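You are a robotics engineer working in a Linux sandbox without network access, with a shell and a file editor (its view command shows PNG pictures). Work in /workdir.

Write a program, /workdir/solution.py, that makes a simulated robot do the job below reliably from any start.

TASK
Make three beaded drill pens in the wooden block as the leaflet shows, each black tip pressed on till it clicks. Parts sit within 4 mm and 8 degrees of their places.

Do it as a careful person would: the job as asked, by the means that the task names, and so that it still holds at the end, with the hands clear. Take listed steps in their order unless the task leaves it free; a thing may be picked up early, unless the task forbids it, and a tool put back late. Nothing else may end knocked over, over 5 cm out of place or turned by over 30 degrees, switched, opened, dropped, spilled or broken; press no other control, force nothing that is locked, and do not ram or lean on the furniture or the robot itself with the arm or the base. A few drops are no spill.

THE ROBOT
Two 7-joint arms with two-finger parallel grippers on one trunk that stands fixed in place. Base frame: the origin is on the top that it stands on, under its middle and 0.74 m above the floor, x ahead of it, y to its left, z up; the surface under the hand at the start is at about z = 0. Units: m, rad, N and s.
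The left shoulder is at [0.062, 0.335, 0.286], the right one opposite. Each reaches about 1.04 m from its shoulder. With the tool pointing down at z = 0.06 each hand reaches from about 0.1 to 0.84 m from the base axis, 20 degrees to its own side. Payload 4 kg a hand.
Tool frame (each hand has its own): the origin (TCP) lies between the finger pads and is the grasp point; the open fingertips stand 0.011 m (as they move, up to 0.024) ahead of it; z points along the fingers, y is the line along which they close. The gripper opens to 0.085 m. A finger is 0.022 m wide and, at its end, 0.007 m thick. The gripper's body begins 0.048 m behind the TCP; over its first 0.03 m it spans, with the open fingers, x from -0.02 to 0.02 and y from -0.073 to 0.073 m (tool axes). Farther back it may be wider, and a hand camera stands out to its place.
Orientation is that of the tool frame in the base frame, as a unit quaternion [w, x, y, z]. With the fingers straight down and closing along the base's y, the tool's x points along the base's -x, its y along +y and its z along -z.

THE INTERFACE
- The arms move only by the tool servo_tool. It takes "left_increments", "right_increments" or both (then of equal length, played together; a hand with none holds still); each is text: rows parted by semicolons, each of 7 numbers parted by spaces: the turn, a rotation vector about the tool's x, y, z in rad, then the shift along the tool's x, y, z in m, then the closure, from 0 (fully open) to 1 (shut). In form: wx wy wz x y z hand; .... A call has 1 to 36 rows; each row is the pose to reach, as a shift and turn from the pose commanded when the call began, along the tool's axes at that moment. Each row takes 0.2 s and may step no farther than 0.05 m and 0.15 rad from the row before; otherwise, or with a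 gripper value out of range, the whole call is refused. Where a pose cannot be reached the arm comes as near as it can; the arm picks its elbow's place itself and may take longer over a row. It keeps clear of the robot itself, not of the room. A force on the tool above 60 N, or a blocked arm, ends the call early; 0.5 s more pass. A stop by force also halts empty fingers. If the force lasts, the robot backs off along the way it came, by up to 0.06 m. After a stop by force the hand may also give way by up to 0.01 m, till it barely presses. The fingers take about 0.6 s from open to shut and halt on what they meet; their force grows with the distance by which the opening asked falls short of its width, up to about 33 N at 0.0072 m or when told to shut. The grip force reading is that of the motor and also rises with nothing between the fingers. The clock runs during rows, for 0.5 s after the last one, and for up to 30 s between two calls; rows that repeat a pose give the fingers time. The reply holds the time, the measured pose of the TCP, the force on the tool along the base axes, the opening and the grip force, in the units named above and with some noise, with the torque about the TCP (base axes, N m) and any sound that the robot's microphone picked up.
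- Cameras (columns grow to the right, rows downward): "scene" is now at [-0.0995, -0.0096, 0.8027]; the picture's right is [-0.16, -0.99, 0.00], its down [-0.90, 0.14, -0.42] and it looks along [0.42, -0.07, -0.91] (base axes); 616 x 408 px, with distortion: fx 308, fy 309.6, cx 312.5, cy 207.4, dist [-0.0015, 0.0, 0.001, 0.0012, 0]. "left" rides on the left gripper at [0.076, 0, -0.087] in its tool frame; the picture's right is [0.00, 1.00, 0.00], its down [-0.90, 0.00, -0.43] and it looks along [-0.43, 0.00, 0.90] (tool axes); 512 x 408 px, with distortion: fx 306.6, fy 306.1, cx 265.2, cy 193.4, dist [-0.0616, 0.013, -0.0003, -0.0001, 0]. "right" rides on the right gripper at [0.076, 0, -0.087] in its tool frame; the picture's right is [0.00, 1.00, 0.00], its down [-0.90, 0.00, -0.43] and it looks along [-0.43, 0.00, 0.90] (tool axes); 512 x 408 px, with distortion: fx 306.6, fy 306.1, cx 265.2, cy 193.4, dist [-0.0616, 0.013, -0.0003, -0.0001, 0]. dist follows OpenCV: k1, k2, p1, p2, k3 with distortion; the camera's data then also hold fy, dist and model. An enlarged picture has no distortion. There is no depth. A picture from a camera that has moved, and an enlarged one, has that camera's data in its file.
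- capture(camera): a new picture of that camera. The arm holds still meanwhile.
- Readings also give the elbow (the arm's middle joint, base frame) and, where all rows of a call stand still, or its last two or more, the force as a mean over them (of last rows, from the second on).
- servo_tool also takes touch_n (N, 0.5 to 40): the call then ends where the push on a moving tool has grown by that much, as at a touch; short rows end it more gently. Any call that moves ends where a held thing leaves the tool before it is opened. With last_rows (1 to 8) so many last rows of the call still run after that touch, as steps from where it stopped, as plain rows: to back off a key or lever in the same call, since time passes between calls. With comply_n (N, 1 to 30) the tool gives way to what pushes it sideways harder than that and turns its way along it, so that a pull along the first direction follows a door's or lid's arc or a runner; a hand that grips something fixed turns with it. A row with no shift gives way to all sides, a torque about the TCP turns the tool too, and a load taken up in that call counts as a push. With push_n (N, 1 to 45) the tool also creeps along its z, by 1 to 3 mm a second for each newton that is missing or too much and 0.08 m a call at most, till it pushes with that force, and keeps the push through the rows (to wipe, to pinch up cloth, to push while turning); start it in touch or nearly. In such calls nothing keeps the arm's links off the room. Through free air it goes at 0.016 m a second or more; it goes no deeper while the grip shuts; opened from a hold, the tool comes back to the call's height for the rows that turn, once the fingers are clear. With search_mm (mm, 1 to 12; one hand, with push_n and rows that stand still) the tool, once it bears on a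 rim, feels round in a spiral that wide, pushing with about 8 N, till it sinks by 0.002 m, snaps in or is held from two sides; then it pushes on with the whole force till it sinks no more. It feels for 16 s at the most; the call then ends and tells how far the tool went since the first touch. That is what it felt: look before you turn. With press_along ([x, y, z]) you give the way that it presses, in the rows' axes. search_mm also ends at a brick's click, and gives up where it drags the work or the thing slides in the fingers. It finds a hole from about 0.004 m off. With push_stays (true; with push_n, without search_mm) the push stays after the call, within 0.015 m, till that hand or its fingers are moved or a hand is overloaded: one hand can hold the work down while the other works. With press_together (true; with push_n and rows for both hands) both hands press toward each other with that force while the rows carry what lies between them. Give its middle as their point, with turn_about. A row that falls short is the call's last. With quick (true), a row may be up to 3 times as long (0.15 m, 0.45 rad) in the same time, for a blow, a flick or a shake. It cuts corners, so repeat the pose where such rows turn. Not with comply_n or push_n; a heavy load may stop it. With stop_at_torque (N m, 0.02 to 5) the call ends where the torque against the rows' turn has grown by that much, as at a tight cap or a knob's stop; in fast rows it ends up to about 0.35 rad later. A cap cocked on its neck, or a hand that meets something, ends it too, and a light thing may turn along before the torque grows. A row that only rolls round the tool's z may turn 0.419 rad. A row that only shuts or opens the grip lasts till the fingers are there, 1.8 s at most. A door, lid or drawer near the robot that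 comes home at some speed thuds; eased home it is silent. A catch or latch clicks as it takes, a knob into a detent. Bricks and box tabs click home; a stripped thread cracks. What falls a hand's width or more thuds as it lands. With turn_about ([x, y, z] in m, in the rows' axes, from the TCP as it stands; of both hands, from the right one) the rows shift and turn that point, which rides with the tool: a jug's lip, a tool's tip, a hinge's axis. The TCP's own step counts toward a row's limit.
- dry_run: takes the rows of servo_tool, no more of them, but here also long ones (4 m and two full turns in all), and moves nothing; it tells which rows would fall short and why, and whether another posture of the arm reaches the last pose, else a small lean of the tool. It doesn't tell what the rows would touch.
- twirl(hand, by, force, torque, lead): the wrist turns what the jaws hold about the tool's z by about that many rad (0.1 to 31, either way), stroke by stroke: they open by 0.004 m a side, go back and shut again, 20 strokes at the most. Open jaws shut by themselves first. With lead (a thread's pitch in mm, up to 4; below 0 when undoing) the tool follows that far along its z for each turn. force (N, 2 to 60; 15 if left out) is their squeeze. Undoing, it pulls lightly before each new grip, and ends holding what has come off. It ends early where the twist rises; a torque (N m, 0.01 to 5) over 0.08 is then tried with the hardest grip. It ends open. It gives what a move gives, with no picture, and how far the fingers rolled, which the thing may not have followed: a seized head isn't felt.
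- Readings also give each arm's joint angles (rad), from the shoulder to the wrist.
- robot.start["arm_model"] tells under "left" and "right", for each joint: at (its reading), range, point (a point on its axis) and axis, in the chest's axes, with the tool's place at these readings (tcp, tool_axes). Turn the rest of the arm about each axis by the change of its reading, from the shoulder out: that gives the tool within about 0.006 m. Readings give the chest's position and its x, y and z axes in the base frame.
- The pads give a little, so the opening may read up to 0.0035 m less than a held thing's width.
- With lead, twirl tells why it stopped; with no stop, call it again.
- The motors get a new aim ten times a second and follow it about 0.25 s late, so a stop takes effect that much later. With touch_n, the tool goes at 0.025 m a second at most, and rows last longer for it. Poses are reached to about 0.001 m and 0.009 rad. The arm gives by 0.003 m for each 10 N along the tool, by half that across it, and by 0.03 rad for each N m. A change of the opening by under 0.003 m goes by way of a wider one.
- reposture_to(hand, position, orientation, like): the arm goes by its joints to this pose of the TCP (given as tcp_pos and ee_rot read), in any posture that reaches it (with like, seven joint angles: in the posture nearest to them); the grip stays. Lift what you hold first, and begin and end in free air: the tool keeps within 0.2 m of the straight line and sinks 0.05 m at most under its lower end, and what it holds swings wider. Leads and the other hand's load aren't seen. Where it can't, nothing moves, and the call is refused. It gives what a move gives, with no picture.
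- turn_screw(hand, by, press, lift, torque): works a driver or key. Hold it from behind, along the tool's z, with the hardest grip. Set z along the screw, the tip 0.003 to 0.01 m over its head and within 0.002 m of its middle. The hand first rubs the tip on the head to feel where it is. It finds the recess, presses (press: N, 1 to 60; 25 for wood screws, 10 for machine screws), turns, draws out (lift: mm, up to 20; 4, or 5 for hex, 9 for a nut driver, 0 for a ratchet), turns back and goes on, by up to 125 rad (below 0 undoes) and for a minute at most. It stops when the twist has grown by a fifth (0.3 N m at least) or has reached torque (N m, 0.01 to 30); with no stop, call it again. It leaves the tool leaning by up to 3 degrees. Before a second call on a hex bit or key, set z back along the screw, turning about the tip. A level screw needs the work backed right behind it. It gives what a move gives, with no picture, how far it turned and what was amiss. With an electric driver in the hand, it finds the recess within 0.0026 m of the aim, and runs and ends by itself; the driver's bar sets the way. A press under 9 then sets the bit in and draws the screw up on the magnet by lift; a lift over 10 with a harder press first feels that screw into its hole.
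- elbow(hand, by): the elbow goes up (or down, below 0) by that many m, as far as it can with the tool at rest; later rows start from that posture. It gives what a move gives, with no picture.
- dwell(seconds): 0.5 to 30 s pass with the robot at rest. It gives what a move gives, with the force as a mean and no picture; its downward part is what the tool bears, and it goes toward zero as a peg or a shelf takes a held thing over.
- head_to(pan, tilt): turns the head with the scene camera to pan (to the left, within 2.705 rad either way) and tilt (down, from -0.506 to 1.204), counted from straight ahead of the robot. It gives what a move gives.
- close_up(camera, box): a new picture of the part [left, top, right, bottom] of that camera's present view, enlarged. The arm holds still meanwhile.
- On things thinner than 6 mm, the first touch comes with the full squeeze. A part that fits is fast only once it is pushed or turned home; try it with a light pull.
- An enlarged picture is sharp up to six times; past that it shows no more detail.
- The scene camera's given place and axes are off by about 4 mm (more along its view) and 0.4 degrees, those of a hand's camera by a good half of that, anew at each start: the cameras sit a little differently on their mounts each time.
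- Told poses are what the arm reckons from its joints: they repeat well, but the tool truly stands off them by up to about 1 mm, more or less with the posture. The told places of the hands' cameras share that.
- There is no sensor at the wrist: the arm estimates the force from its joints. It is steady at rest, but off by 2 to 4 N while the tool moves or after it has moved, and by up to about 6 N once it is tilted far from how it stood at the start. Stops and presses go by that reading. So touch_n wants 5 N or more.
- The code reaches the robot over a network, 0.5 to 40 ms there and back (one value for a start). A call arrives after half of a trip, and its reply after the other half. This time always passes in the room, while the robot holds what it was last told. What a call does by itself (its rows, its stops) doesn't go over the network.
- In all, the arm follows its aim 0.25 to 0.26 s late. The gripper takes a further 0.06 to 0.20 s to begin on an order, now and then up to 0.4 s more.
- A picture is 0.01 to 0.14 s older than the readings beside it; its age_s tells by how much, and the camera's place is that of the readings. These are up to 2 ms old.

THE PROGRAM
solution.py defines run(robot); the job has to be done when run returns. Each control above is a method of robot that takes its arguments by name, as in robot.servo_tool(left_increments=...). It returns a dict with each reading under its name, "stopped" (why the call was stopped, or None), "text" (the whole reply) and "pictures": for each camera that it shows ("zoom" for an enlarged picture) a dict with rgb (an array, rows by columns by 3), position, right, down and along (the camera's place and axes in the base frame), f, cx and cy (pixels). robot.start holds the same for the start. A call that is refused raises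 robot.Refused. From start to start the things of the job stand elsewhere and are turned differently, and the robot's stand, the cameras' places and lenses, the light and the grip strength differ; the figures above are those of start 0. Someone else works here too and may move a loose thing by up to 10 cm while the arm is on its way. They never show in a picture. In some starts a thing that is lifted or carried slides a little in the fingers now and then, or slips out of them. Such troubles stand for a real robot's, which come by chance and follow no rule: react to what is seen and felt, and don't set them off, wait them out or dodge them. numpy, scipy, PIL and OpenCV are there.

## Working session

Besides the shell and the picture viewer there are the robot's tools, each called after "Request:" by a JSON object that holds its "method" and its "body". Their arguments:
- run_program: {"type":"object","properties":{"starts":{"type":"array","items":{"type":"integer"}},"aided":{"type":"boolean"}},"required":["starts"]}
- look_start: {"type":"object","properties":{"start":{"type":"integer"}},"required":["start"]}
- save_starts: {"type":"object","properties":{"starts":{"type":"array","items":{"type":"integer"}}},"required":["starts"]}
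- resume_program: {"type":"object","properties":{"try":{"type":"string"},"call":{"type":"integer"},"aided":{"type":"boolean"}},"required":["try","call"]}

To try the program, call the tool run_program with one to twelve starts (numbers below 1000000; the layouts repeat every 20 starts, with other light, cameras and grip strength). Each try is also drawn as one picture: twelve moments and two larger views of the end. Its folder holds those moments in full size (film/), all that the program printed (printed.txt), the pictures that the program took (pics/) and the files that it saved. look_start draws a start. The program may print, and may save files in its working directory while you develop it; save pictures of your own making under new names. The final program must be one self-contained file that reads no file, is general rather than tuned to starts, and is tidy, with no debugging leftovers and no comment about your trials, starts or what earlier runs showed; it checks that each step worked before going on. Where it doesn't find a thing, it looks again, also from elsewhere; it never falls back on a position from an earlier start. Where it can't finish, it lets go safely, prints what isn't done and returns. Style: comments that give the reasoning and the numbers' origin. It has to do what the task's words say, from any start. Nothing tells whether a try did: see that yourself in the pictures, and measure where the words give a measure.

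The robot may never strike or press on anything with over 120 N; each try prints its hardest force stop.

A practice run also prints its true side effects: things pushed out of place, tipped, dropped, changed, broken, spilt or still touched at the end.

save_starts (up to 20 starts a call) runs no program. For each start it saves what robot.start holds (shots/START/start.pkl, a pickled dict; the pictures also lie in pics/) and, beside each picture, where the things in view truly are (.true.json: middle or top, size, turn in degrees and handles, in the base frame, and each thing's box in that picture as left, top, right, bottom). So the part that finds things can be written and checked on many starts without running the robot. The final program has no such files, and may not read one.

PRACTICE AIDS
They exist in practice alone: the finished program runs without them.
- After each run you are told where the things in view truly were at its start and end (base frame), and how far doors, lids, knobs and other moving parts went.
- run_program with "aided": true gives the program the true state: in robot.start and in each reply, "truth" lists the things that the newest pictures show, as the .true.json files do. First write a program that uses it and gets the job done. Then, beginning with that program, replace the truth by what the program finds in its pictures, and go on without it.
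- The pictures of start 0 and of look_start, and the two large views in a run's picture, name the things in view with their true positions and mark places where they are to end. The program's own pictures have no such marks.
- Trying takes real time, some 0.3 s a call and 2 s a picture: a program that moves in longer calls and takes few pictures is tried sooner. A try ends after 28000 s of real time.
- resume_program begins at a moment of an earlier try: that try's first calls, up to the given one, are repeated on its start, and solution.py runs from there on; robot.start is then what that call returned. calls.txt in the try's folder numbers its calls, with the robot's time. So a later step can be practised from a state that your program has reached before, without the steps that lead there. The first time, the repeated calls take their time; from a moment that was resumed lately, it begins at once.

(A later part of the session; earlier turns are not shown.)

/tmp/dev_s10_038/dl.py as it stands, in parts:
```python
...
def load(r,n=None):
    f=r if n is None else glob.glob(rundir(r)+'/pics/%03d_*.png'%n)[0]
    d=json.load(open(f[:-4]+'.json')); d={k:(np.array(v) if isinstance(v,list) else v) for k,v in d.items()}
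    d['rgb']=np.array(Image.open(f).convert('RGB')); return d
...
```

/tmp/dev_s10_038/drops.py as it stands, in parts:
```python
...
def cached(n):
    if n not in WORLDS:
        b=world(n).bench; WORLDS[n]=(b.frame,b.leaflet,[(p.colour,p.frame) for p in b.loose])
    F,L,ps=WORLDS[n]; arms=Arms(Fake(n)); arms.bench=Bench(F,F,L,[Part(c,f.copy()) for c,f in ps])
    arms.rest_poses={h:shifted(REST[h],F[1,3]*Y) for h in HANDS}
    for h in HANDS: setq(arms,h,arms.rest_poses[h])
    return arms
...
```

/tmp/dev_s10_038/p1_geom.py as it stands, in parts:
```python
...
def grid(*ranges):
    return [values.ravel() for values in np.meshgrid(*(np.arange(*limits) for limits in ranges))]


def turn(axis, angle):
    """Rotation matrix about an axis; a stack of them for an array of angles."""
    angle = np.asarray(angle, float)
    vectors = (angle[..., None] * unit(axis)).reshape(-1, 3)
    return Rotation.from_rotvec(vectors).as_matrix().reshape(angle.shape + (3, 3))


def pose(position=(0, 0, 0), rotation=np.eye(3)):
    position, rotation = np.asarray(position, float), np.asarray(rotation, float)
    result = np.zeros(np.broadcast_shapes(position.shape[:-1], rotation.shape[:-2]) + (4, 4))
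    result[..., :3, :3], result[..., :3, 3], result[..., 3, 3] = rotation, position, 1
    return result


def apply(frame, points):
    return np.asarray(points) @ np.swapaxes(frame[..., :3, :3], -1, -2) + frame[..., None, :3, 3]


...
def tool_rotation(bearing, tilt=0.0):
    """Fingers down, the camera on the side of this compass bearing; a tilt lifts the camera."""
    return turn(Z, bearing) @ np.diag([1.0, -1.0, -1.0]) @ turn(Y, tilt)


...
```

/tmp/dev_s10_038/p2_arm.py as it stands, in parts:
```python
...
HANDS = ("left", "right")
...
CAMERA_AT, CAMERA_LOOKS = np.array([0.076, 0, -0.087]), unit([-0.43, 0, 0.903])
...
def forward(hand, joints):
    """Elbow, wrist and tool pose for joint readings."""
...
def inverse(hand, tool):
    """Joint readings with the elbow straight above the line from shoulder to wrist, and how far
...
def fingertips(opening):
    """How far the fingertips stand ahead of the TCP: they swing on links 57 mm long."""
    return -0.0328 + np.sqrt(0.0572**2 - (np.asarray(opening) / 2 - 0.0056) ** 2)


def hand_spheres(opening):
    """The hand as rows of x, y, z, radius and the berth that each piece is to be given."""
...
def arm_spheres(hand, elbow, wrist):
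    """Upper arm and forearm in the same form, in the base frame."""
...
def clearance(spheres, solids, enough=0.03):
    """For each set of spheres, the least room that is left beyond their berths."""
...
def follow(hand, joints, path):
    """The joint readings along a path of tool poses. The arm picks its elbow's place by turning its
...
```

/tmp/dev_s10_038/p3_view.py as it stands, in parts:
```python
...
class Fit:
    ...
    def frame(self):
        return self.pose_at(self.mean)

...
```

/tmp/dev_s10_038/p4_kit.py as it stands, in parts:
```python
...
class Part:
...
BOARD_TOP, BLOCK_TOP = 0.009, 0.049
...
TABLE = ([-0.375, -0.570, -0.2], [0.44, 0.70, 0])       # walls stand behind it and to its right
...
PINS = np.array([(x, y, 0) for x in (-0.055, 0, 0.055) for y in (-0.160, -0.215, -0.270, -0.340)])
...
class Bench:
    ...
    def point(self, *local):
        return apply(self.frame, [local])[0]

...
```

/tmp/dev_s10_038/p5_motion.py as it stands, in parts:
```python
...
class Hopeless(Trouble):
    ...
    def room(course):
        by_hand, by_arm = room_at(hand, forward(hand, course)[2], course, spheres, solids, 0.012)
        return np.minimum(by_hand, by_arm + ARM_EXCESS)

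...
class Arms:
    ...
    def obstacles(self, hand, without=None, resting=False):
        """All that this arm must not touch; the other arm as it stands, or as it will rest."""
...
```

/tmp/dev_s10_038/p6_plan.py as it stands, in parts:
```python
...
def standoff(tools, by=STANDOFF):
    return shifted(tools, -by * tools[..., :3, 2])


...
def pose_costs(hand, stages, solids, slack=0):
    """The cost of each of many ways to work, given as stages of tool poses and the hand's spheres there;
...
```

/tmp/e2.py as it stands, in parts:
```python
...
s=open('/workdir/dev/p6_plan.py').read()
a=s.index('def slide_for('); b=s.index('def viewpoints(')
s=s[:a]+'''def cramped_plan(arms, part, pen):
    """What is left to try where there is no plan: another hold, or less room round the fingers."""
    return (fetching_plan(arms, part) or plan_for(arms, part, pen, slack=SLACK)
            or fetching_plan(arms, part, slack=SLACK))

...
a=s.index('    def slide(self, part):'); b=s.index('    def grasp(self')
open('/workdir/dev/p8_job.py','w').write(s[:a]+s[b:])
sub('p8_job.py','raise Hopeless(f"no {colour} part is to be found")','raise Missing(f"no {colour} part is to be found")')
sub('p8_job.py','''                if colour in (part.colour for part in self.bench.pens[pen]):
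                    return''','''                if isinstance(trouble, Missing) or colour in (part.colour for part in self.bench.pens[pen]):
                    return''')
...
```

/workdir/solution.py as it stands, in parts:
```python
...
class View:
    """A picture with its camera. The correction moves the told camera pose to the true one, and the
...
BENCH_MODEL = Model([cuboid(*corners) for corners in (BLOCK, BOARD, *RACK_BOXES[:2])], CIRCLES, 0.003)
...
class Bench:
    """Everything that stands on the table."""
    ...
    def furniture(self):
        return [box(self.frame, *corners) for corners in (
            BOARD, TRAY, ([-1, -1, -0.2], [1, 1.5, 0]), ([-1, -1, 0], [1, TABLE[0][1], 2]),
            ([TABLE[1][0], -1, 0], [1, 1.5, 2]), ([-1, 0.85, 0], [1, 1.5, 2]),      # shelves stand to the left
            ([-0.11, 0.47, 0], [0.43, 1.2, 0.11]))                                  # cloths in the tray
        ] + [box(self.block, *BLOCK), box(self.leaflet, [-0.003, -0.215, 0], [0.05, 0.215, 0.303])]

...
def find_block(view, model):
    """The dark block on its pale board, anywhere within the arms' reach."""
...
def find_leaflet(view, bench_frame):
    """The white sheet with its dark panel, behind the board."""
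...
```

```bash
cd /workdir; cat dev/off.py; cat > /tmp/l1.py <<'E'
exec(open('/workdir/dev/drops.py').read().split("if __name__")[0])
import json
np.set_printoptions(precision=3,suppress=True,linewidth=200)
def tool_from(picjson):
    d=json.load(open(picjson)); 
    return d
# the wide camera's axes are not in a zoom's file, but its place is
arms=cached(2); b=arms.bench
print('bench',b.frame[:3,3],'wall y',b.point(0,TABLE[0][1],0)[1])
tips=[p for p in b.loose if p.colour=='black']; print([p.position for p in tips])
part=Part('black',pose([0.325,-0.072,0.021])); b.loose=[part]
# all lever plans for the right hand
shape,foot=part.shape,part.position*[1,1,0]
off=min(foot-apply(b.frame,PINS),key=np.linalg.norm); print('off',off)
shares=np.linspace(0,1,21)
for skew,side in zip(*grid((-0.8,0.9,0.4),(-np.pi/2,2,np.pi))):
    bearing=np.arctan2(off[1],off[0])+skew; axes=turn(Z,bearing)
    edge=foot+BOARD_TOP*Z+shape.radius*axes[:,0]
    lever=pose(edge+np.outer(shares,0.003*Z),turn(axes[:,1],0.7*shares))@pose(foot-edge+(BOARD_TOP+0.0045+fingertips(shape.width))*Z,tool_rotation(bearing+side))
    cam=apply(standoff(lever[0]),[CAMERA_AT])[0]
    for hand in HANDS:
        solids=[s for s in arms.obstacles(hand,part,resting=True) if s.top>0.016]
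        cost=pose_costs(hand,[(lever,hand_spheres(0.023))],solids)[0].max()
        q0=inverse(hand,lever)[0]; e,w,_=forward(hand,q0); nominal=clearance(arm_spheres(hand,e,w),solids,0.2).min()
        c=follow(hand,q0[0],lever); e2,w2,_=forward(hand,c); room=clearance(arm_spheres(hand,e2,w2),solids,0.2)
        print('skew %.1f side %.1f %-5s cost %.1f cam'%(skew,side,hand,cost),cam,'nominal room %.3f follow room %.3f at %d'%(nominal,room.min(),room.argmin()),'elbow',e2[0],e2[-1],e[-1])
E
python /tmp/l1.py
```

```text
# offline stand-in for the robot, to exercise the planner on the true layouts
exec(open('/workdir/dev/lg.py').read())
class Fake:
    Refused=KeyError
    def __init__(s,n): s.start=pickle.load(open(f'/workdir/shots/{n}/start.pkl','rb'))
def setq(arms,h,T):
    r=dict(arms.reply); r[h+'_tcp_pos']=T[:3,3]; r[h+'_ee_rot']=Rotation.from_matrix(T[:3,:3]).as_quat()[[3,0,1,2]]; r[h+'_joint angles']=inverse(h,T)[0]; arms.reply=r
def truth_parts(things):
    out=[]
    for t in things:
        c=t['name'].split()[0]
        if c not in SHAPE_OF or 'tilt' not in t: continue
        if c=='silver': R=frame_along(-X,Z) if t['tilt']>45 else np.eye(3)
        elif t['tilt'] in (0,180): R=turn(Z,np.radians(t['yaw']+90*(c=='black')))
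        else:
            a=np.radians(min(t['tilt'],180-t['tilt'])); R=frame_along(np.sin(a)*(Y if c=='lilac' and a<1.4 else X)+np.cos(a)*Z,Z)@turn(Z,SHAPE_OF[c].period/2)
        out.append(Part(c,pose(t['centre'],R)))
    return out
def world(n):
    things=json.load(open(f'/workdir/shots/{n}/pics/000_scene.true.json'))['things']
    b=things[0]['centre']; F=pose([b[0]+0.029,b[1]-0.280,0])
    arms=Arms(Fake(n)); fb=find_block(View(arms.reply['pictures']['scene']),BENCH_MODEL); fl=find_leaflet(View(arms.reply['pictures']['scene']),fb.frame)
    if gap(fb.frame,F)[0]>0.012 or fl.score<0.4: print('!! bench',fb.score,(fb.frame-F)[:3,3],fl.score)
    arms.bench=Bench(F,F,F@np.linalg.inv(fb.frame)@fl.frame,truth_parts(things))
    for c,f in pickle.load(open('/workdir/dev/odd.pkl','rb')).get(n,[]):
        arms.bench.loose=[p for p in arms.bench.loose if gap(p.frame,f)[0]>0.01]+[Part(c,f)]
    arms.rest_poses={h:shifted(REST[h],F[1,3]*Y) for h in HANDS}
    for h in HANDS: setq(arms,h,arms.rest_poses[h])
    return arms
bench [0.265 0.145 0.   ] wall y -0.425
[array([ 0.175, -0.27 ,  0.012])]
off [ 0.005 -0.002  0.   ]
skew -0.8 side -1.6 left  cost 0.6 cam [ 0.255 -0.101  0.17 ] nominal room 0.022 follow room 0.021 at 16 elbow [0.218 0.091 0.594] [ 0.258 -0.025  0.393] [ 0.263 -0.023  0.393]
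skew -0.8 side -1.6 right cost inf cam [ 0.255 -0.101  0.17 ] nominal room 0.034 follow room -0.065 at 18 elbow [ 0.231 -0.164  0.633] [ 0.379 -0.463  0.525] [ 0.353 -0.284  0.584]
skew -0.4 side -1.6 left  cost 0.6 cam [ 0.272 -0.126  0.17 ] nominal room 0.034 follow room 0.034 at 6 elbow [0.218 0.091 0.594] [0.31  0.009 0.394] [0.305 0.006 0.394]
skew -0.4 side -1.6 right cost inf cam [ 0.272 -0.126  0.17 ] nominal room 0.034 follow room -0.011 at 20 elbow [ 0.231 -0.164  0.633] [ 0.393 -0.371  0.54 ] [ 0.365 -0.255  0.566]
skew 0.0 side -1.6 left  cost 0.0 cam [ 0.297 -0.143  0.17 ] nominal room 0.017 follow room 0.017 at 20 elbow [0.218 0.091 0.594] [0.352 0.06  0.423] [0.336 0.045 0.425]
skew 0.0 side -1.6 right cost inf cam [ 0.297 -0.143  0.17 ] nominal room 0.017 follow room 0.017 at 20 elbow [ 0.231 -0.164  0.633] [ 0.398 -0.281  0.531] [ 0.373 -0.212  0.542]
skew 0.4 side -1.6 left  cost 0.0 cam [ 0.326 -0.148  0.17 ] nominal room 0.005 follow room 0.005 at 20 elbow [0.218 0.091 0.594] [0.381 0.124 0.463] [0.353 0.09  0.468]
skew 0.4 side -1.6 right cost 0.5 cam [ 0.326 -0.148  0.17 ] nominal room 0.005 follow room 0.005 at 20 elbow [ 0.231 -0.164  0.633] [ 0.389 -0.2    0.514] [ 0.369 -0.163  0.518]
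skew 0.8 side -1.6 left  cost 0.0 cam [ 0.356 -0.141  0.17 ] nominal room 0.022 follow room 0.022 at 20 elbow [0.218 0.091 0.594] [0.397 0.196 0.499] [0.354 0.132 0.512]
skew 0.8 side -1.6 right cost 0.5 cam [ 0.356 -0.141  0.17 ] nominal room 0.022 follow room 0.022 at 20 elbow [ 0.231 -0.164  0.633] [ 0.361 -0.128  0.5  ] [ 0.35  -0.114  0.501]
skew -0.8 side 1.6 left  cost 0.6 cam [ 0.395 -0.043  0.17 ] nominal room 0.022 follow room 0.021 at 16 elbow [0.218 0.091 0.594] [ 0.258 -0.025  0.393] [ 0.263 -0.023  0.393]
skew -0.8 side 1.6 right cost 0.7 cam [ 0.395 -0.043  0.17 ] nominal room 0.034 follow room -0.065 at 18 elbow [ 0.231 -0.164  0.633] [ 0.379 -0.463  0.525] [ 0.353 -0.284  0.584]
skew -0.4 side 1.6 left  cost 0.6 cam [ 0.378 -0.018  0.17 ] nominal room 0.034 follow room 0.034 at 6 elbow [0.218 0.091 0.594] [0.31  0.009 0.394] [0.305 0.006 0.394]
skew -0.4 side 1.6 right cost 0.5 cam [ 0.378 -0.018  0.17 ] nominal room 0.034 follow room -0.011 at 20 elbow [ 0.231 -0.164  0.633] [ 0.393 -0.371  0.54 ] [ 0.365 -0.255  0.566]
skew 0.0 side 1.6 left  cost 0.0 cam [ 0.353 -0.001  0.17 ] nominal room 0.017 follow room 0.017 at 20 elbow [0.218 0.091 0.594] [0.352 0.06  0.423] [0.336 0.045 0.425]
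skew 0.0 side 1.6 right cost 0.5 cam [ 0.353 -0.001  0.17 ] nominal room 0.017 follow room 0.017 at 20 elbow [ 0.231 -0.164  0.633] [ 0.398 -0.281  0.531] [ 0.373 -0.212  0.542]
skew 0.4 side 1.6 left  cost 0.5 cam [0.324 0.004 0.17 ] nominal room 0.005 follow room 0.005 at 20 elbow [0.218 0.091 0.594] [0.381 0.124 0.463] [0.353 0.09  0.468]
skew 0.4 side 1.6 right cost 0.5 cam [0.324 0.004 0.17 ] nominal room 0.005 follow room 0.005 at 20 elbow [ 0.231 -0.164  0.633] [ 0.389 -0.2    0.514] [ 0.369 -0.163  0.518]
skew 0.8 side 1.6 left  cost inf cam [ 0.294 -0.003  0.17 ] nominal room 0.022 follow room 0.022 at 20 elbow [0.218 0.091 0.594] [0.397 0.196 0.499] [0.354 0.132 0.512]
skew 0.8 side 1.6 right cost 0.5 cam [ 0.294 -0.003  0.17 ] nominal room 0.022 follow room 0.022 at 20 elbow [ 0.231 -0.164  0.633] [ 0.361 -0.128  0.5  ] [ 0.35  -0.114  0.501]
```

```bash
cd /workdir; cat > /tmp/b1.py <<'E'
import sys,glob,json,pickle,numpy as np
sys.path.insert(0,'/workdir')
from solution import *
from PIL import Image
np.set_printoptions(precision=3,suppress=True,linewidth=200)
def pic(base):
    d=json.load(open(base+'.json')); d['rgb']=np.array(Image.open(base+'.png').convert('RGB')); return d
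seen=set()
fs=[f'shots/{n}/pics/000_scene' for n in range(1000,1020)]+[r+'/pics/000_scene' for r in sorted(glob.glob('runs/03[89]_*'))]
for f in fs:
    v=View(pic(f)); bl=find_block(v,BENCH_MODEL); lf=find_leaflet(v,bl.frame); rel=np.linalg.inv(bl.frame)@lf.frame
    hs=[json.load(open(f.replace('scene',h)+'.json'))['position'] for h in ('left','right')]
    print(f.split('/')[1],'block %.2f'%bl.score,bl.frame[:2,3],'leaflet %.2f'%lf.score,rel[:2,3],'yaw %.2f'%np.arctan2(-rel[0,1],rel[1,1]),np.array(hs).ravel(),flush=True)
E
time python /tmp/b1.py
```

```text
1000 block 0.61 [ 0.313 -0.001] leaflet 0.50 [0.22  0.031] yaw -0.05 [ 0.381  0.056  0.458  0.433 -0.367  0.398]
1001 block 0.61 [ 0.263 -0.054] leaflet 0.55 [ 0.228 -0.009] yaw 0.05 [ 0.293  0.073  0.456  0.28  -0.29   0.457]
1002 block 0.16 [ 0.502 -0.023] leaflet 0.18 [ 0.351 -0.096] yaw 0.26 [ 0.31   0.25   0.442  0.364 -0.136  0.4  ]
1003 block 0.60 [ 0.323 -0.054] leaflet 0.45 [0.222 0.018] yaw 0.03 [ 0.382  0.042  0.457  0.303 -0.26   0.436]
1004 block 0.58 [0.313 0.103] leaflet 0.54 [ 0.204 -0.087] yaw -0.11 [ 0.367  0.125  0.414  0.403 -0.351  0.409]
1005 block 0.55 [ 0.321 -0.007] leaflet 0.52 [0.244 0.113] yaw 0.04 [ 0.375  0.086  0.353  0.348 -0.339  0.404]
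1006 block 0.56 [0.272 0.154] leaflet 0.49 [ 0.193 -0.039] yaw -0.06 [ 0.411  0.419  0.411  0.372 -0.101  0.402]
1007 block 0.60 [0.311 0.048] leaflet 0.50 [ 0.2   -0.043] yaw 0.03 [ 0.315  0.244  0.42   0.295 -0.064  0.397]
1008 block 0.56 [ 0.323 -0.003] leaflet 0.57 [0.227 0.073] yaw -0.02 [ 0.291  0.08   0.427  0.297 -0.267  0.411]
1009 block 0.65 [0.314 0.002] leaflet 0.50 [ 0.237 -0.044] yaw -0.01 [ 0.377  0.084  0.376  0.455 -0.402  0.361]
1010 block 0.61 [ 0.31  -0.005] leaflet 0.56 [0.207 0.126] yaw 0.12 [ 0.385 -0.008  0.457  0.301 -0.502  0.363]
1011 block 0.59 [0.309 0.047] leaflet 0.56 [0.233 0.045] yaw 0.08 [ 0.349  0.175  0.39   0.35  -0.174  0.396]
1012 block 0.60 [0.312 0.145] leaflet 0.50 [ 0.211 -0.055] yaw 0.02 [ 0.347  0.18   0.433  0.341 -0.193  0.39 ]
1013 block 0.58 [0.312 0.102] leaflet 0.52 [0.217 0.004] yaw 0.06 [ 0.365  0.13   0.431  0.396 -0.269  0.349]
1014 block 0.60 [0.311 0.092] leaflet 0.53 [0.214 0.046] yaw 0.13 [ 0.356  0.33   0.445  0.382 -0.051  0.362]
1015 block 0.54 [0.272 0.142] leaflet 0.47 [ 0.221 -0.031] yaw 0.09 [ 0.342  0.193  0.44   0.347 -0.184  0.444]
1016 block 0.58 [ 0.322 -0.001] leaflet 0.46 [ 0.221 -0.023] yaw 0.12 [ 0.362  0.139  0.371  0.328 -0.219  0.435]
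1017 block 0.60 [ 0.317 -0.004] leaflet 0.57 [ 0.241 -0.074] yaw 0.05 [ 0.468 -0.032  0.371  0.426 -0.485  0.404]
1018 block 0.57 [0.263 0.101] leaflet 0.46 [ 0.186 -0.055] yaw -0.00 [ 0.406  0.249  0.41   0.358 -0.149  0.373]
1019 block 0.60 [0.325 0.091] leaflet 0.50 [0.243 0.031] yaw -0.05 [ 0.336  0.353  0.377  0.381 -0.049  0.352]
038_start120 block 0.54 [0.317 0.002] leaflet 0.43 [0.22  0.029] yaw -0.02 [ 0.38   0.069  0.457  0.346 -0.344  0.358]
038_start121 block 0.62 [ 0.265 -0.057] leaflet 0.52 [ 0.227 -0.008] yaw 0.04 [ 0.379  0.073  0.446  0.36  -0.326  0.402]
038_start122 block 0.17 [ 0.491 -0.03 ] leaflet 0.17 [ 0.239 -0.082] yaw -0.08 [ 0.333  0.211  0.444  0.362 -0.141  0.36 ]
038_start123 block 0.58 [ 0.314 -0.052] leaflet 0.46 [0.218 0.023] yaw 0.04 [ 0.384  0.036  0.457  0.299 -0.268  0.445]
038_start124 block 0.54 [0.318 0.101] leaflet 0.59 [ 0.203 -0.087] yaw -0.11 [ 0.363  0.137  0.39   0.402 -0.26   0.37 ]
038_start125 block 0.62 [ 0.314 -0.001] leaflet 0.56 [0.243 0.111] yaw 0.02 [ 0.379  0.069  0.457  0.286 -0.283  0.451]
038_start126 block 0.59 [0.261 0.148] leaflet 0.51 [ 0.196 -0.04 ] yaw -0.07 [ 0.376  0.303  0.402  0.378 -0.079  0.429]
038_start127 block 0.56 [0.316 0.045] leaflet 0.54 [ 0.199 -0.041] yaw 0.03 [ 0.409  0.246  0.407  0.37  -0.113  0.356]
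038_start128 block 0.57 [ 0.316 -0.008] leaflet 0.58 [0.23  0.072] yaw -0.03 [ 0.463  0.076  0.393  0.389 -0.282  0.384]
038_start129 block 0.56 [0.325 0.001] leaflet 0.42 [ 0.254 -0.046] yaw -0.07 [ 0.381  0.055  0.457  0.402 -0.404  0.398]
038_start130 block 0.61 [ 0.314 -0.006] leaflet 0.48 [0.209 0.126] yaw 0.11 [ 0.383 -0.037  0.457  0.429 -0.463  0.371]
038_start131 block 0.58 [0.308 0.047] leaflet 0.57 [0.233 0.047] yaw 0.07 [ 0.354  0.164  0.364  0.362 -0.142  0.394]
039_start132 block 0.59 [0.314 0.146] leaflet 0.53 [ 0.212 -0.054] yaw 0.01 [ 0.356  0.158  0.422  0.354 -0.166  0.438]
039_start133 block 0.58 [0.321 0.088] leaflet 0.49 [0.217 0.004] yaw 0.06 [ 0.354  0.164  0.411  0.417 -0.228  0.355]
039_start134 block 0.56 [0.32 0.09] leaflet 0.53 [0.222 0.048] yaw 0.10 [ 0.299  0.265  0.421  0.292 -0.073  0.432]
039_start135 block 0.57 [0.264 0.158] leaflet 0.53 [ 0.216 -0.029] yaw 0.08 [ 0.342  0.192  0.356  0.35  -0.173  0.371]
039_start136 block 0.55 [ 0.328 -0.004] leaflet 0.44 [ 0.224 -0.03 ] yaw 0.12 [ 0.371  0.111  0.358  0.379 -0.299  0.382]
039_start137 block 0.57 [0.316 0.005] leaflet 0.40 [ 0.242 -0.075] yaw 0.07 [ 0.384  0.029  0.457  0.219 -0.354  0.36 ]
039_start138 block 0.58 [0.265 0.099] leaflet 0.49 [ 0.186 -0.056] yaw -0.01 [ 0.426  0.21   0.366  0.365 -0.133  0.432]
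039_start139 block 0.61 [0.317 0.096] leaflet 0.21 [ 0.302 -0.006] yaw 0.23 [ 0.425  0.364  0.379  0.3   -0.012  0.361]
039_start140 block 0.61 [ 0.318 -0.007] leaflet 0.43 [0.226 0.032] yaw -0.05 [ 0.292  0.078  0.419  0.286 -0.283  0.439]
039_start141 block 0.54 [ 0.269 -0.059] leaflet 0.56 [ 0.226 -0.006] yaw 0.04 [ 0.462  0.079  0.374  0.371 -0.31   0.368]
039_start142 block 0.19 [ 0.481 -0.055] leaflet 0.19 [ 0.258 -0.106] yaw -0.28 [ 0.335  0.208  0.359  0.362 -0.142  0.367]
039_start143 block 0.56 [ 0.309 -0.058] leaflet 0.43 [0.22 0.02] yaw 0.04 [ 0.461  0.085  0.4    0.375 -0.303  0.395]
real	1m0.049s
user	1m0.901s
sys	0m1.319s
```

```bash
cd /workdir; cat > /tmp/e1.py <<'E'
import sys,glob,json,pickle,numpy as np
sys.path.insert(0,'/workdir')
from solution import *
np.set_printoptions(precision=3,suppress=True,linewidth=200)
W=pickle.load(open('/tmp/worlds.pkl','rb'))
for r in sorted(glob.glob('runs/03[014]_*/moves.pkl')):
    n=int(r.split('start')[1].split('/')[0]); F,L,_=W[n%20]; b=Bench(F,F,L); fur=b.furniture()
    M=pickle.load(open(r,'rb')); out=[]
    for m in M:
        h=m['hand']; q=np.array(m[h+'_joint angles']); e,w,T=forward(h,q)
        room=clearance(arm_spheres(h,e[None],w[None]),fur,0.2)[0]
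        e0,w0,_=forward(h,inverse(h,T)[0]); room0=clearance(arm_spheres(h,e0[None],w0[None]),fur,0.2)[0]
        out.append((room,room0,np.linalg.norm(e-e0),m['n'],h))
    out.sort()
    print(r.split('/')[1],'layout',n%20,' | '.join('%s room %.0f nom %.0f off %.0f #%d'%(o[4][0],o[0]*1e3,o[1]*1e3,o[2]*1e3,o[3]) for o in out[:1]),'max off %.0f'%(1e3*max(o[2] for o in out)), 'n<10mm',sum(o[0]<0.01 for o in out))
E
python /tmp/e1.py; python - <<'E'
from PIL import Image
W=Image.new('RGB',(1848,816))
for i,f in enumerate(['shots/1002/pics/000_scene.png','runs/038_start122/pics/000_scene.png','runs/039_start142/pics/000_scene.png','runs/039_start142/pics/002_scene.png','runs/039_start142/pics/004_scene.png','runs/039_start142/pics/006_scene.png']):
    try: W.paste(Image.open('/workdir/'+f).convert('RGB'),((i%3)*616,(i//3)*408))
    except Exception as e: print(e)
W.save('/tmp/a.png')
E
```

```text
030_start39 layout 19 r room 8 nom 8 off 4 #58 max off 100 n<10mm 2
030_start49 layout 9 r room 14 nom 14 off 24 #65 max off 103 n<10mm 0
030_start50 layout 10 r room 44 nom 44 off 16 #6 max off 91 n<10mm 0
030_start57 layout 17 r room 15 nom 15 off 24 #64 max off 98 n<10mm 0
030_start63 layout 3 l room 23 nom 23 off 11 #715 max off 174 n<10mm 0
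030_start78 layout 18 r room 4 nom 4 off 0 #59 max off 96 n<10mm 4
031_start41 layout 1 r room 7 nom 7 off 1 #68 max off 133 n<10mm 2
031_start47 layout 7 l room 27 nom 27 off 15 #612 max off 113 n<10mm 0
031_start48 layout 8 r room 9 nom 187 off 216 #8 max off 216 n<10mm 1
031_start51 layout 11 r room 14 nom 14 off 3 #139 max off 87 n<10mm 0
031_start56 layout 16 r room 11 nom 11 off 58 #583 max off 91 n<10mm 0
031_start59 layout 19 r room 25 nom 25 off 34 #327 max off 278 n<10mm 0
031_start72 layout 12 r room 12 nom 36 off 34 #2 max off 79 n<10mm 0
031_start82 layout 2 r room 7 nom 7 off 4 #73 max off 295 n<10mm 4
031_start84 layout 4 r room 5 nom 5 off 27 #97 max off 102 n<10mm 2
031_start86 layout 6 l room 24 nom 24 off 48 #636 max off 98 n<10mm 0
031_start93 layout 13 r room 15 nom 15 off 22 #104 max off 83 n<10mm 0
031_start95 layout 15 r room 5 nom 5 off 41 #198 max off 112 n<10mm 4
034_start101 layout 1 r room 14 nom 14 off 37 #63 max off 93 n<10mm 0
034_start102 layout 2 l room -2 nom -2 off 7 #642 max off 96 n<10mm 7
034_start103 layout 3 r room 29 nom 29 off 2 #99 max off 89 n<10mm 0
034_start104 layout 4 l room -1 nom -1 off 91 #641 max off 104 n<10mm 7
034_start106 layout 6 r room 4 nom 4 off 3 #67 max off 252 n<10mm 2
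034_start112 layout 12 r room 18 nom 30 off 12 #587 max off 90 n<10mm 0
034_start113 layout 13 r room -0 nom -0 off 78 #575 max off 124 n<10mm 3
034_start115 layout 15 r room 30 nom 32 off 2 #14 max off 84 n<10mm 0
034_start116 layout 16 r room 9 nom 9 off 12 #477 max off 97 n<10mm 1
034_start118 layout 18 r room 3 nom 3 off 1 #68 max off 104 n<10mm 2
034_start119 layout 19 r room 4 nom 4 off 2 #69 max off 262 n<10mm 2
034_start51 layout 11 r room 47 nom 47 off 6 #350 max off 103 n<10mm 0
```

View /tmp/a.png

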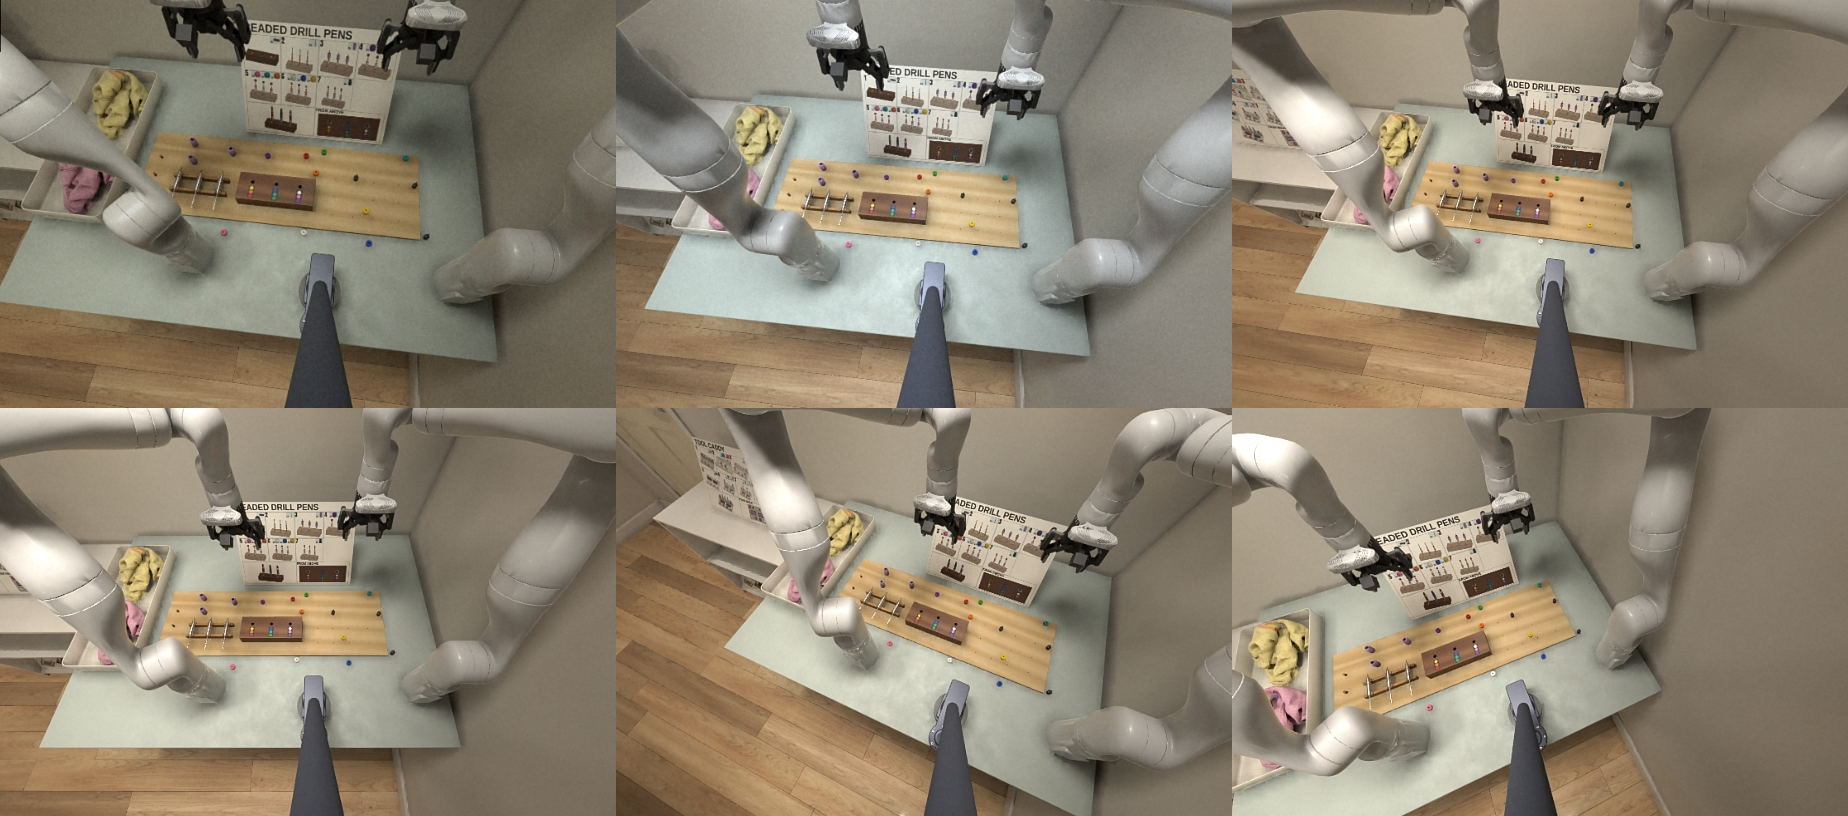

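```bash
cd /workdir; cat dev/ed.py; sed -n '/^def best_fit/,/^$/p' dev/p3_view.py; sed -n '/^class View/,/^class Model/p' dev/p3_view.py; cp -r dev /tmp/dev_s11_039
```

```text
def sub(f,a,b,n=1):
    f='/workdir/dev/'+f; s=open(f).read(); assert s.count(a)>=1,(f,a[:60]); open(f,'w').write(s.replace(a,b,n))
def between(f,a,b,new):
    f='/workdir/dev/'+f; s=open(f).read(); i=s.index(a); j=s.index(b,i) if b else len(s); open(f,'w').write(s[:i]+new+s[j:])
def best_fit(fits, views, blurs, cover=(), draws=300):
    """Refine rival guesses side by side, and drop the worse half of them after each stage."""
    for blur in blurs:
        fits = sorted((fit.refine(views, [blur], cover, draws) for fit in fits), key=lambda fit: -fit.score)
        fits = fits[:max(len(fits) // 2, 3)]
    return fits[0]
class View:
    """A picture with its camera. The correction moves the told camera pose to the true one, and the
    gains undo its colour cast. A close view is one that a hand's camera took of a single thing."""

    def __init__(self, picture, correction=np.eye(4), gains=1.0, is_close=False):
        self.rgb, self.is_close = np.rint(picture["rgb"] * gains).clip(0, 255).astype(np.uint8), is_close
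        axes = np.column_stack([picture["right"], picture["down"], picture["along"]])
        self.told = pose(picture["position"], Rotation.from_matrix(axes).as_matrix())
        self.frame = self.told @ correction
        self.focal = np.array([picture["f"], picture.get("fy", picture["f"])])
        self.centre = np.array([picture["cx"], picture["cy"]])
        self.distortion = np.array(picture.get("dist", np.zeros(5)), float)
        self.size = np.array(self.rgb.shape[1::-1])
        # In logarithms, light and colour cast become offsets; the 12 keeps the grain in the dark down.
        self.tones = np.log(self.rgb.astype(np.float32) + 12)
        self.thin_edges, self.edge_maps = None, {}

    @property
    def position(self):
        return self.frame[:3, 3]

    def depth(self, points):
        return (np.asarray(points) - self.position) @ self.frame[:3, 2]

    def scale(self, point):
        """Pixels per metre at this point."""
        return self.focal[0] / max(self.depth(point), 1e-3)

    def project(self, points):
        local = (np.asarray(points) - self.position) @ self.frame[:3, :3]
        flat = local[..., :2] / np.maximum(local[..., 2:], 1e-3)
        if self.distortion.any():
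            k1, k2, p1, p2, k3 = self.distortion
            x, y = flat[..., 0], flat[..., 1]
            r2 = np.minimum(x * x + y * y, 3.0)
            radial = 1 + r2 * (k1 + r2 * (k2 + r2 * k3))
            flat = np.stack([x * radial + 2 * p1 * x * y + p2 * (r2 + 2 * x * x),
                             y * radial + p1 * (r2 + 2 * y * y) + 2 * p2 * x * y], -1)
        return flat * self.focal + self.centre

    def ray(self, pixel):
        flat = (np.asarray(pixel, float) - self.centre) / self.focal
        if self.distortion.any():
            flat = cv2.undistortPoints(flat.reshape(-1, 1, 2), np.eye(3), self.distortion).reshape(flat.shape)
        return unit(np.concatenate([flat, np.ones_like(flat[..., :1])], -1) @ self.frame[:3, :3].T)

    def level_with(self, point, height):
        """Where the line of sight through the point passes this height."""
        sight = point - self.position
        return self.position + sight * (height - self.position[2]) / sight[2]

    def inside(self, pixels, border=0):
        return np.all((pixels >= border) & (pixels <= self.size - 1 - border), axis=-1)

    def tones_at(self, points):
        """The tones at a two-dimensional array of points."""
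        pixels = self.project(points).astype(np.float32)
        return cv2.remap(self.tones, pixels, None, cv2.INTER_LINEAR, borderMode=cv2.BORDER_REPLICATE)

    def find_edges(self):
        """Edges one pixel wide, with their direction and a strength from 0 to 1. A change of hue counts
        for more than one of brightness, which every shadow has."""
        smooth = cv2.GaussianBlur(self.tones, (0, 0), 1.1)
        grey = smooth.mean(-1, keepdims=True)
        channels = np.concatenate([grey, 1.6 * (smooth - grey)], -1)
        dx, dy = (cv2.Sobel(channels, -1, *order, scale=1 / 8) for order in ((1, 0), (0, 1)))
        xx, yy, xy = (dx * dx).sum(-1), (dy * dy).sum(-1), (dx * dy).sum(-1)
        angle = np.arctan2(2 * xy, xx - yy) / 2
        steep = np.sqrt((xx + yy + np.hypot(xx - yy, 2 * xy)) / 2)
        grid = np.stack(np.meshgrid(*map(np.arange, self.size)), -1).astype(np.float32)
        step = np.stack([np.cos(angle), np.sin(angle)], -1)
        ridge = np.all([steep >= cv2.remap(steep, grid + side * step, None, cv2.INTER_LINEAR)
                        for side in (1, -1)], axis=0)
        above_grain = np.maximum(steep - 2 * np.median(steep), 0) * ridge
        rows, columns = np.nonzero(above_grain)
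        strength = above_grain[rows, columns]
        return rows, columns, angle[rows, columns], strength / (strength + 0.015)

    def edges(self, blur):
        """How near (0 to 255) each pixel is to an edge of each direction, to within about blur pixels;
        with the factor by which these maps are smaller than the picture."""
        level = max(int(round(np.log2(blur))), 0)
        if level not in self.edge_maps:
            self.thin_edges = self.thin_edges or self.find_edges()
            rows, columns, angle, strength = self.thin_edges
            shrink = 2 ** max(level - 1, 0)
            sigma = 2**level / shrink
            maps = np.zeros((DIRECTIONS, *(self.size[::-1] // shrink + 2)), np.float32)
            cells = tuple(np.rint(index / shrink).astype(int) for index in (rows, columns))
            for k, layer in enumerate(maps):
                np.add.at(layer, cells, strength * np.cos(angle - k * np.pi / DIRECTIONS) ** 8)
                layer[:] = cv2.GaussianBlur(layer, (0, 0), sigma) * np.sqrt(2 * np.pi) * sigma / shrink
            self.edge_maps[level] = np.rint(255 * np.minimum(maps, 0.9)).astype(np.uint8), shrink
        return self.edge_maps[level]


class Model:
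```

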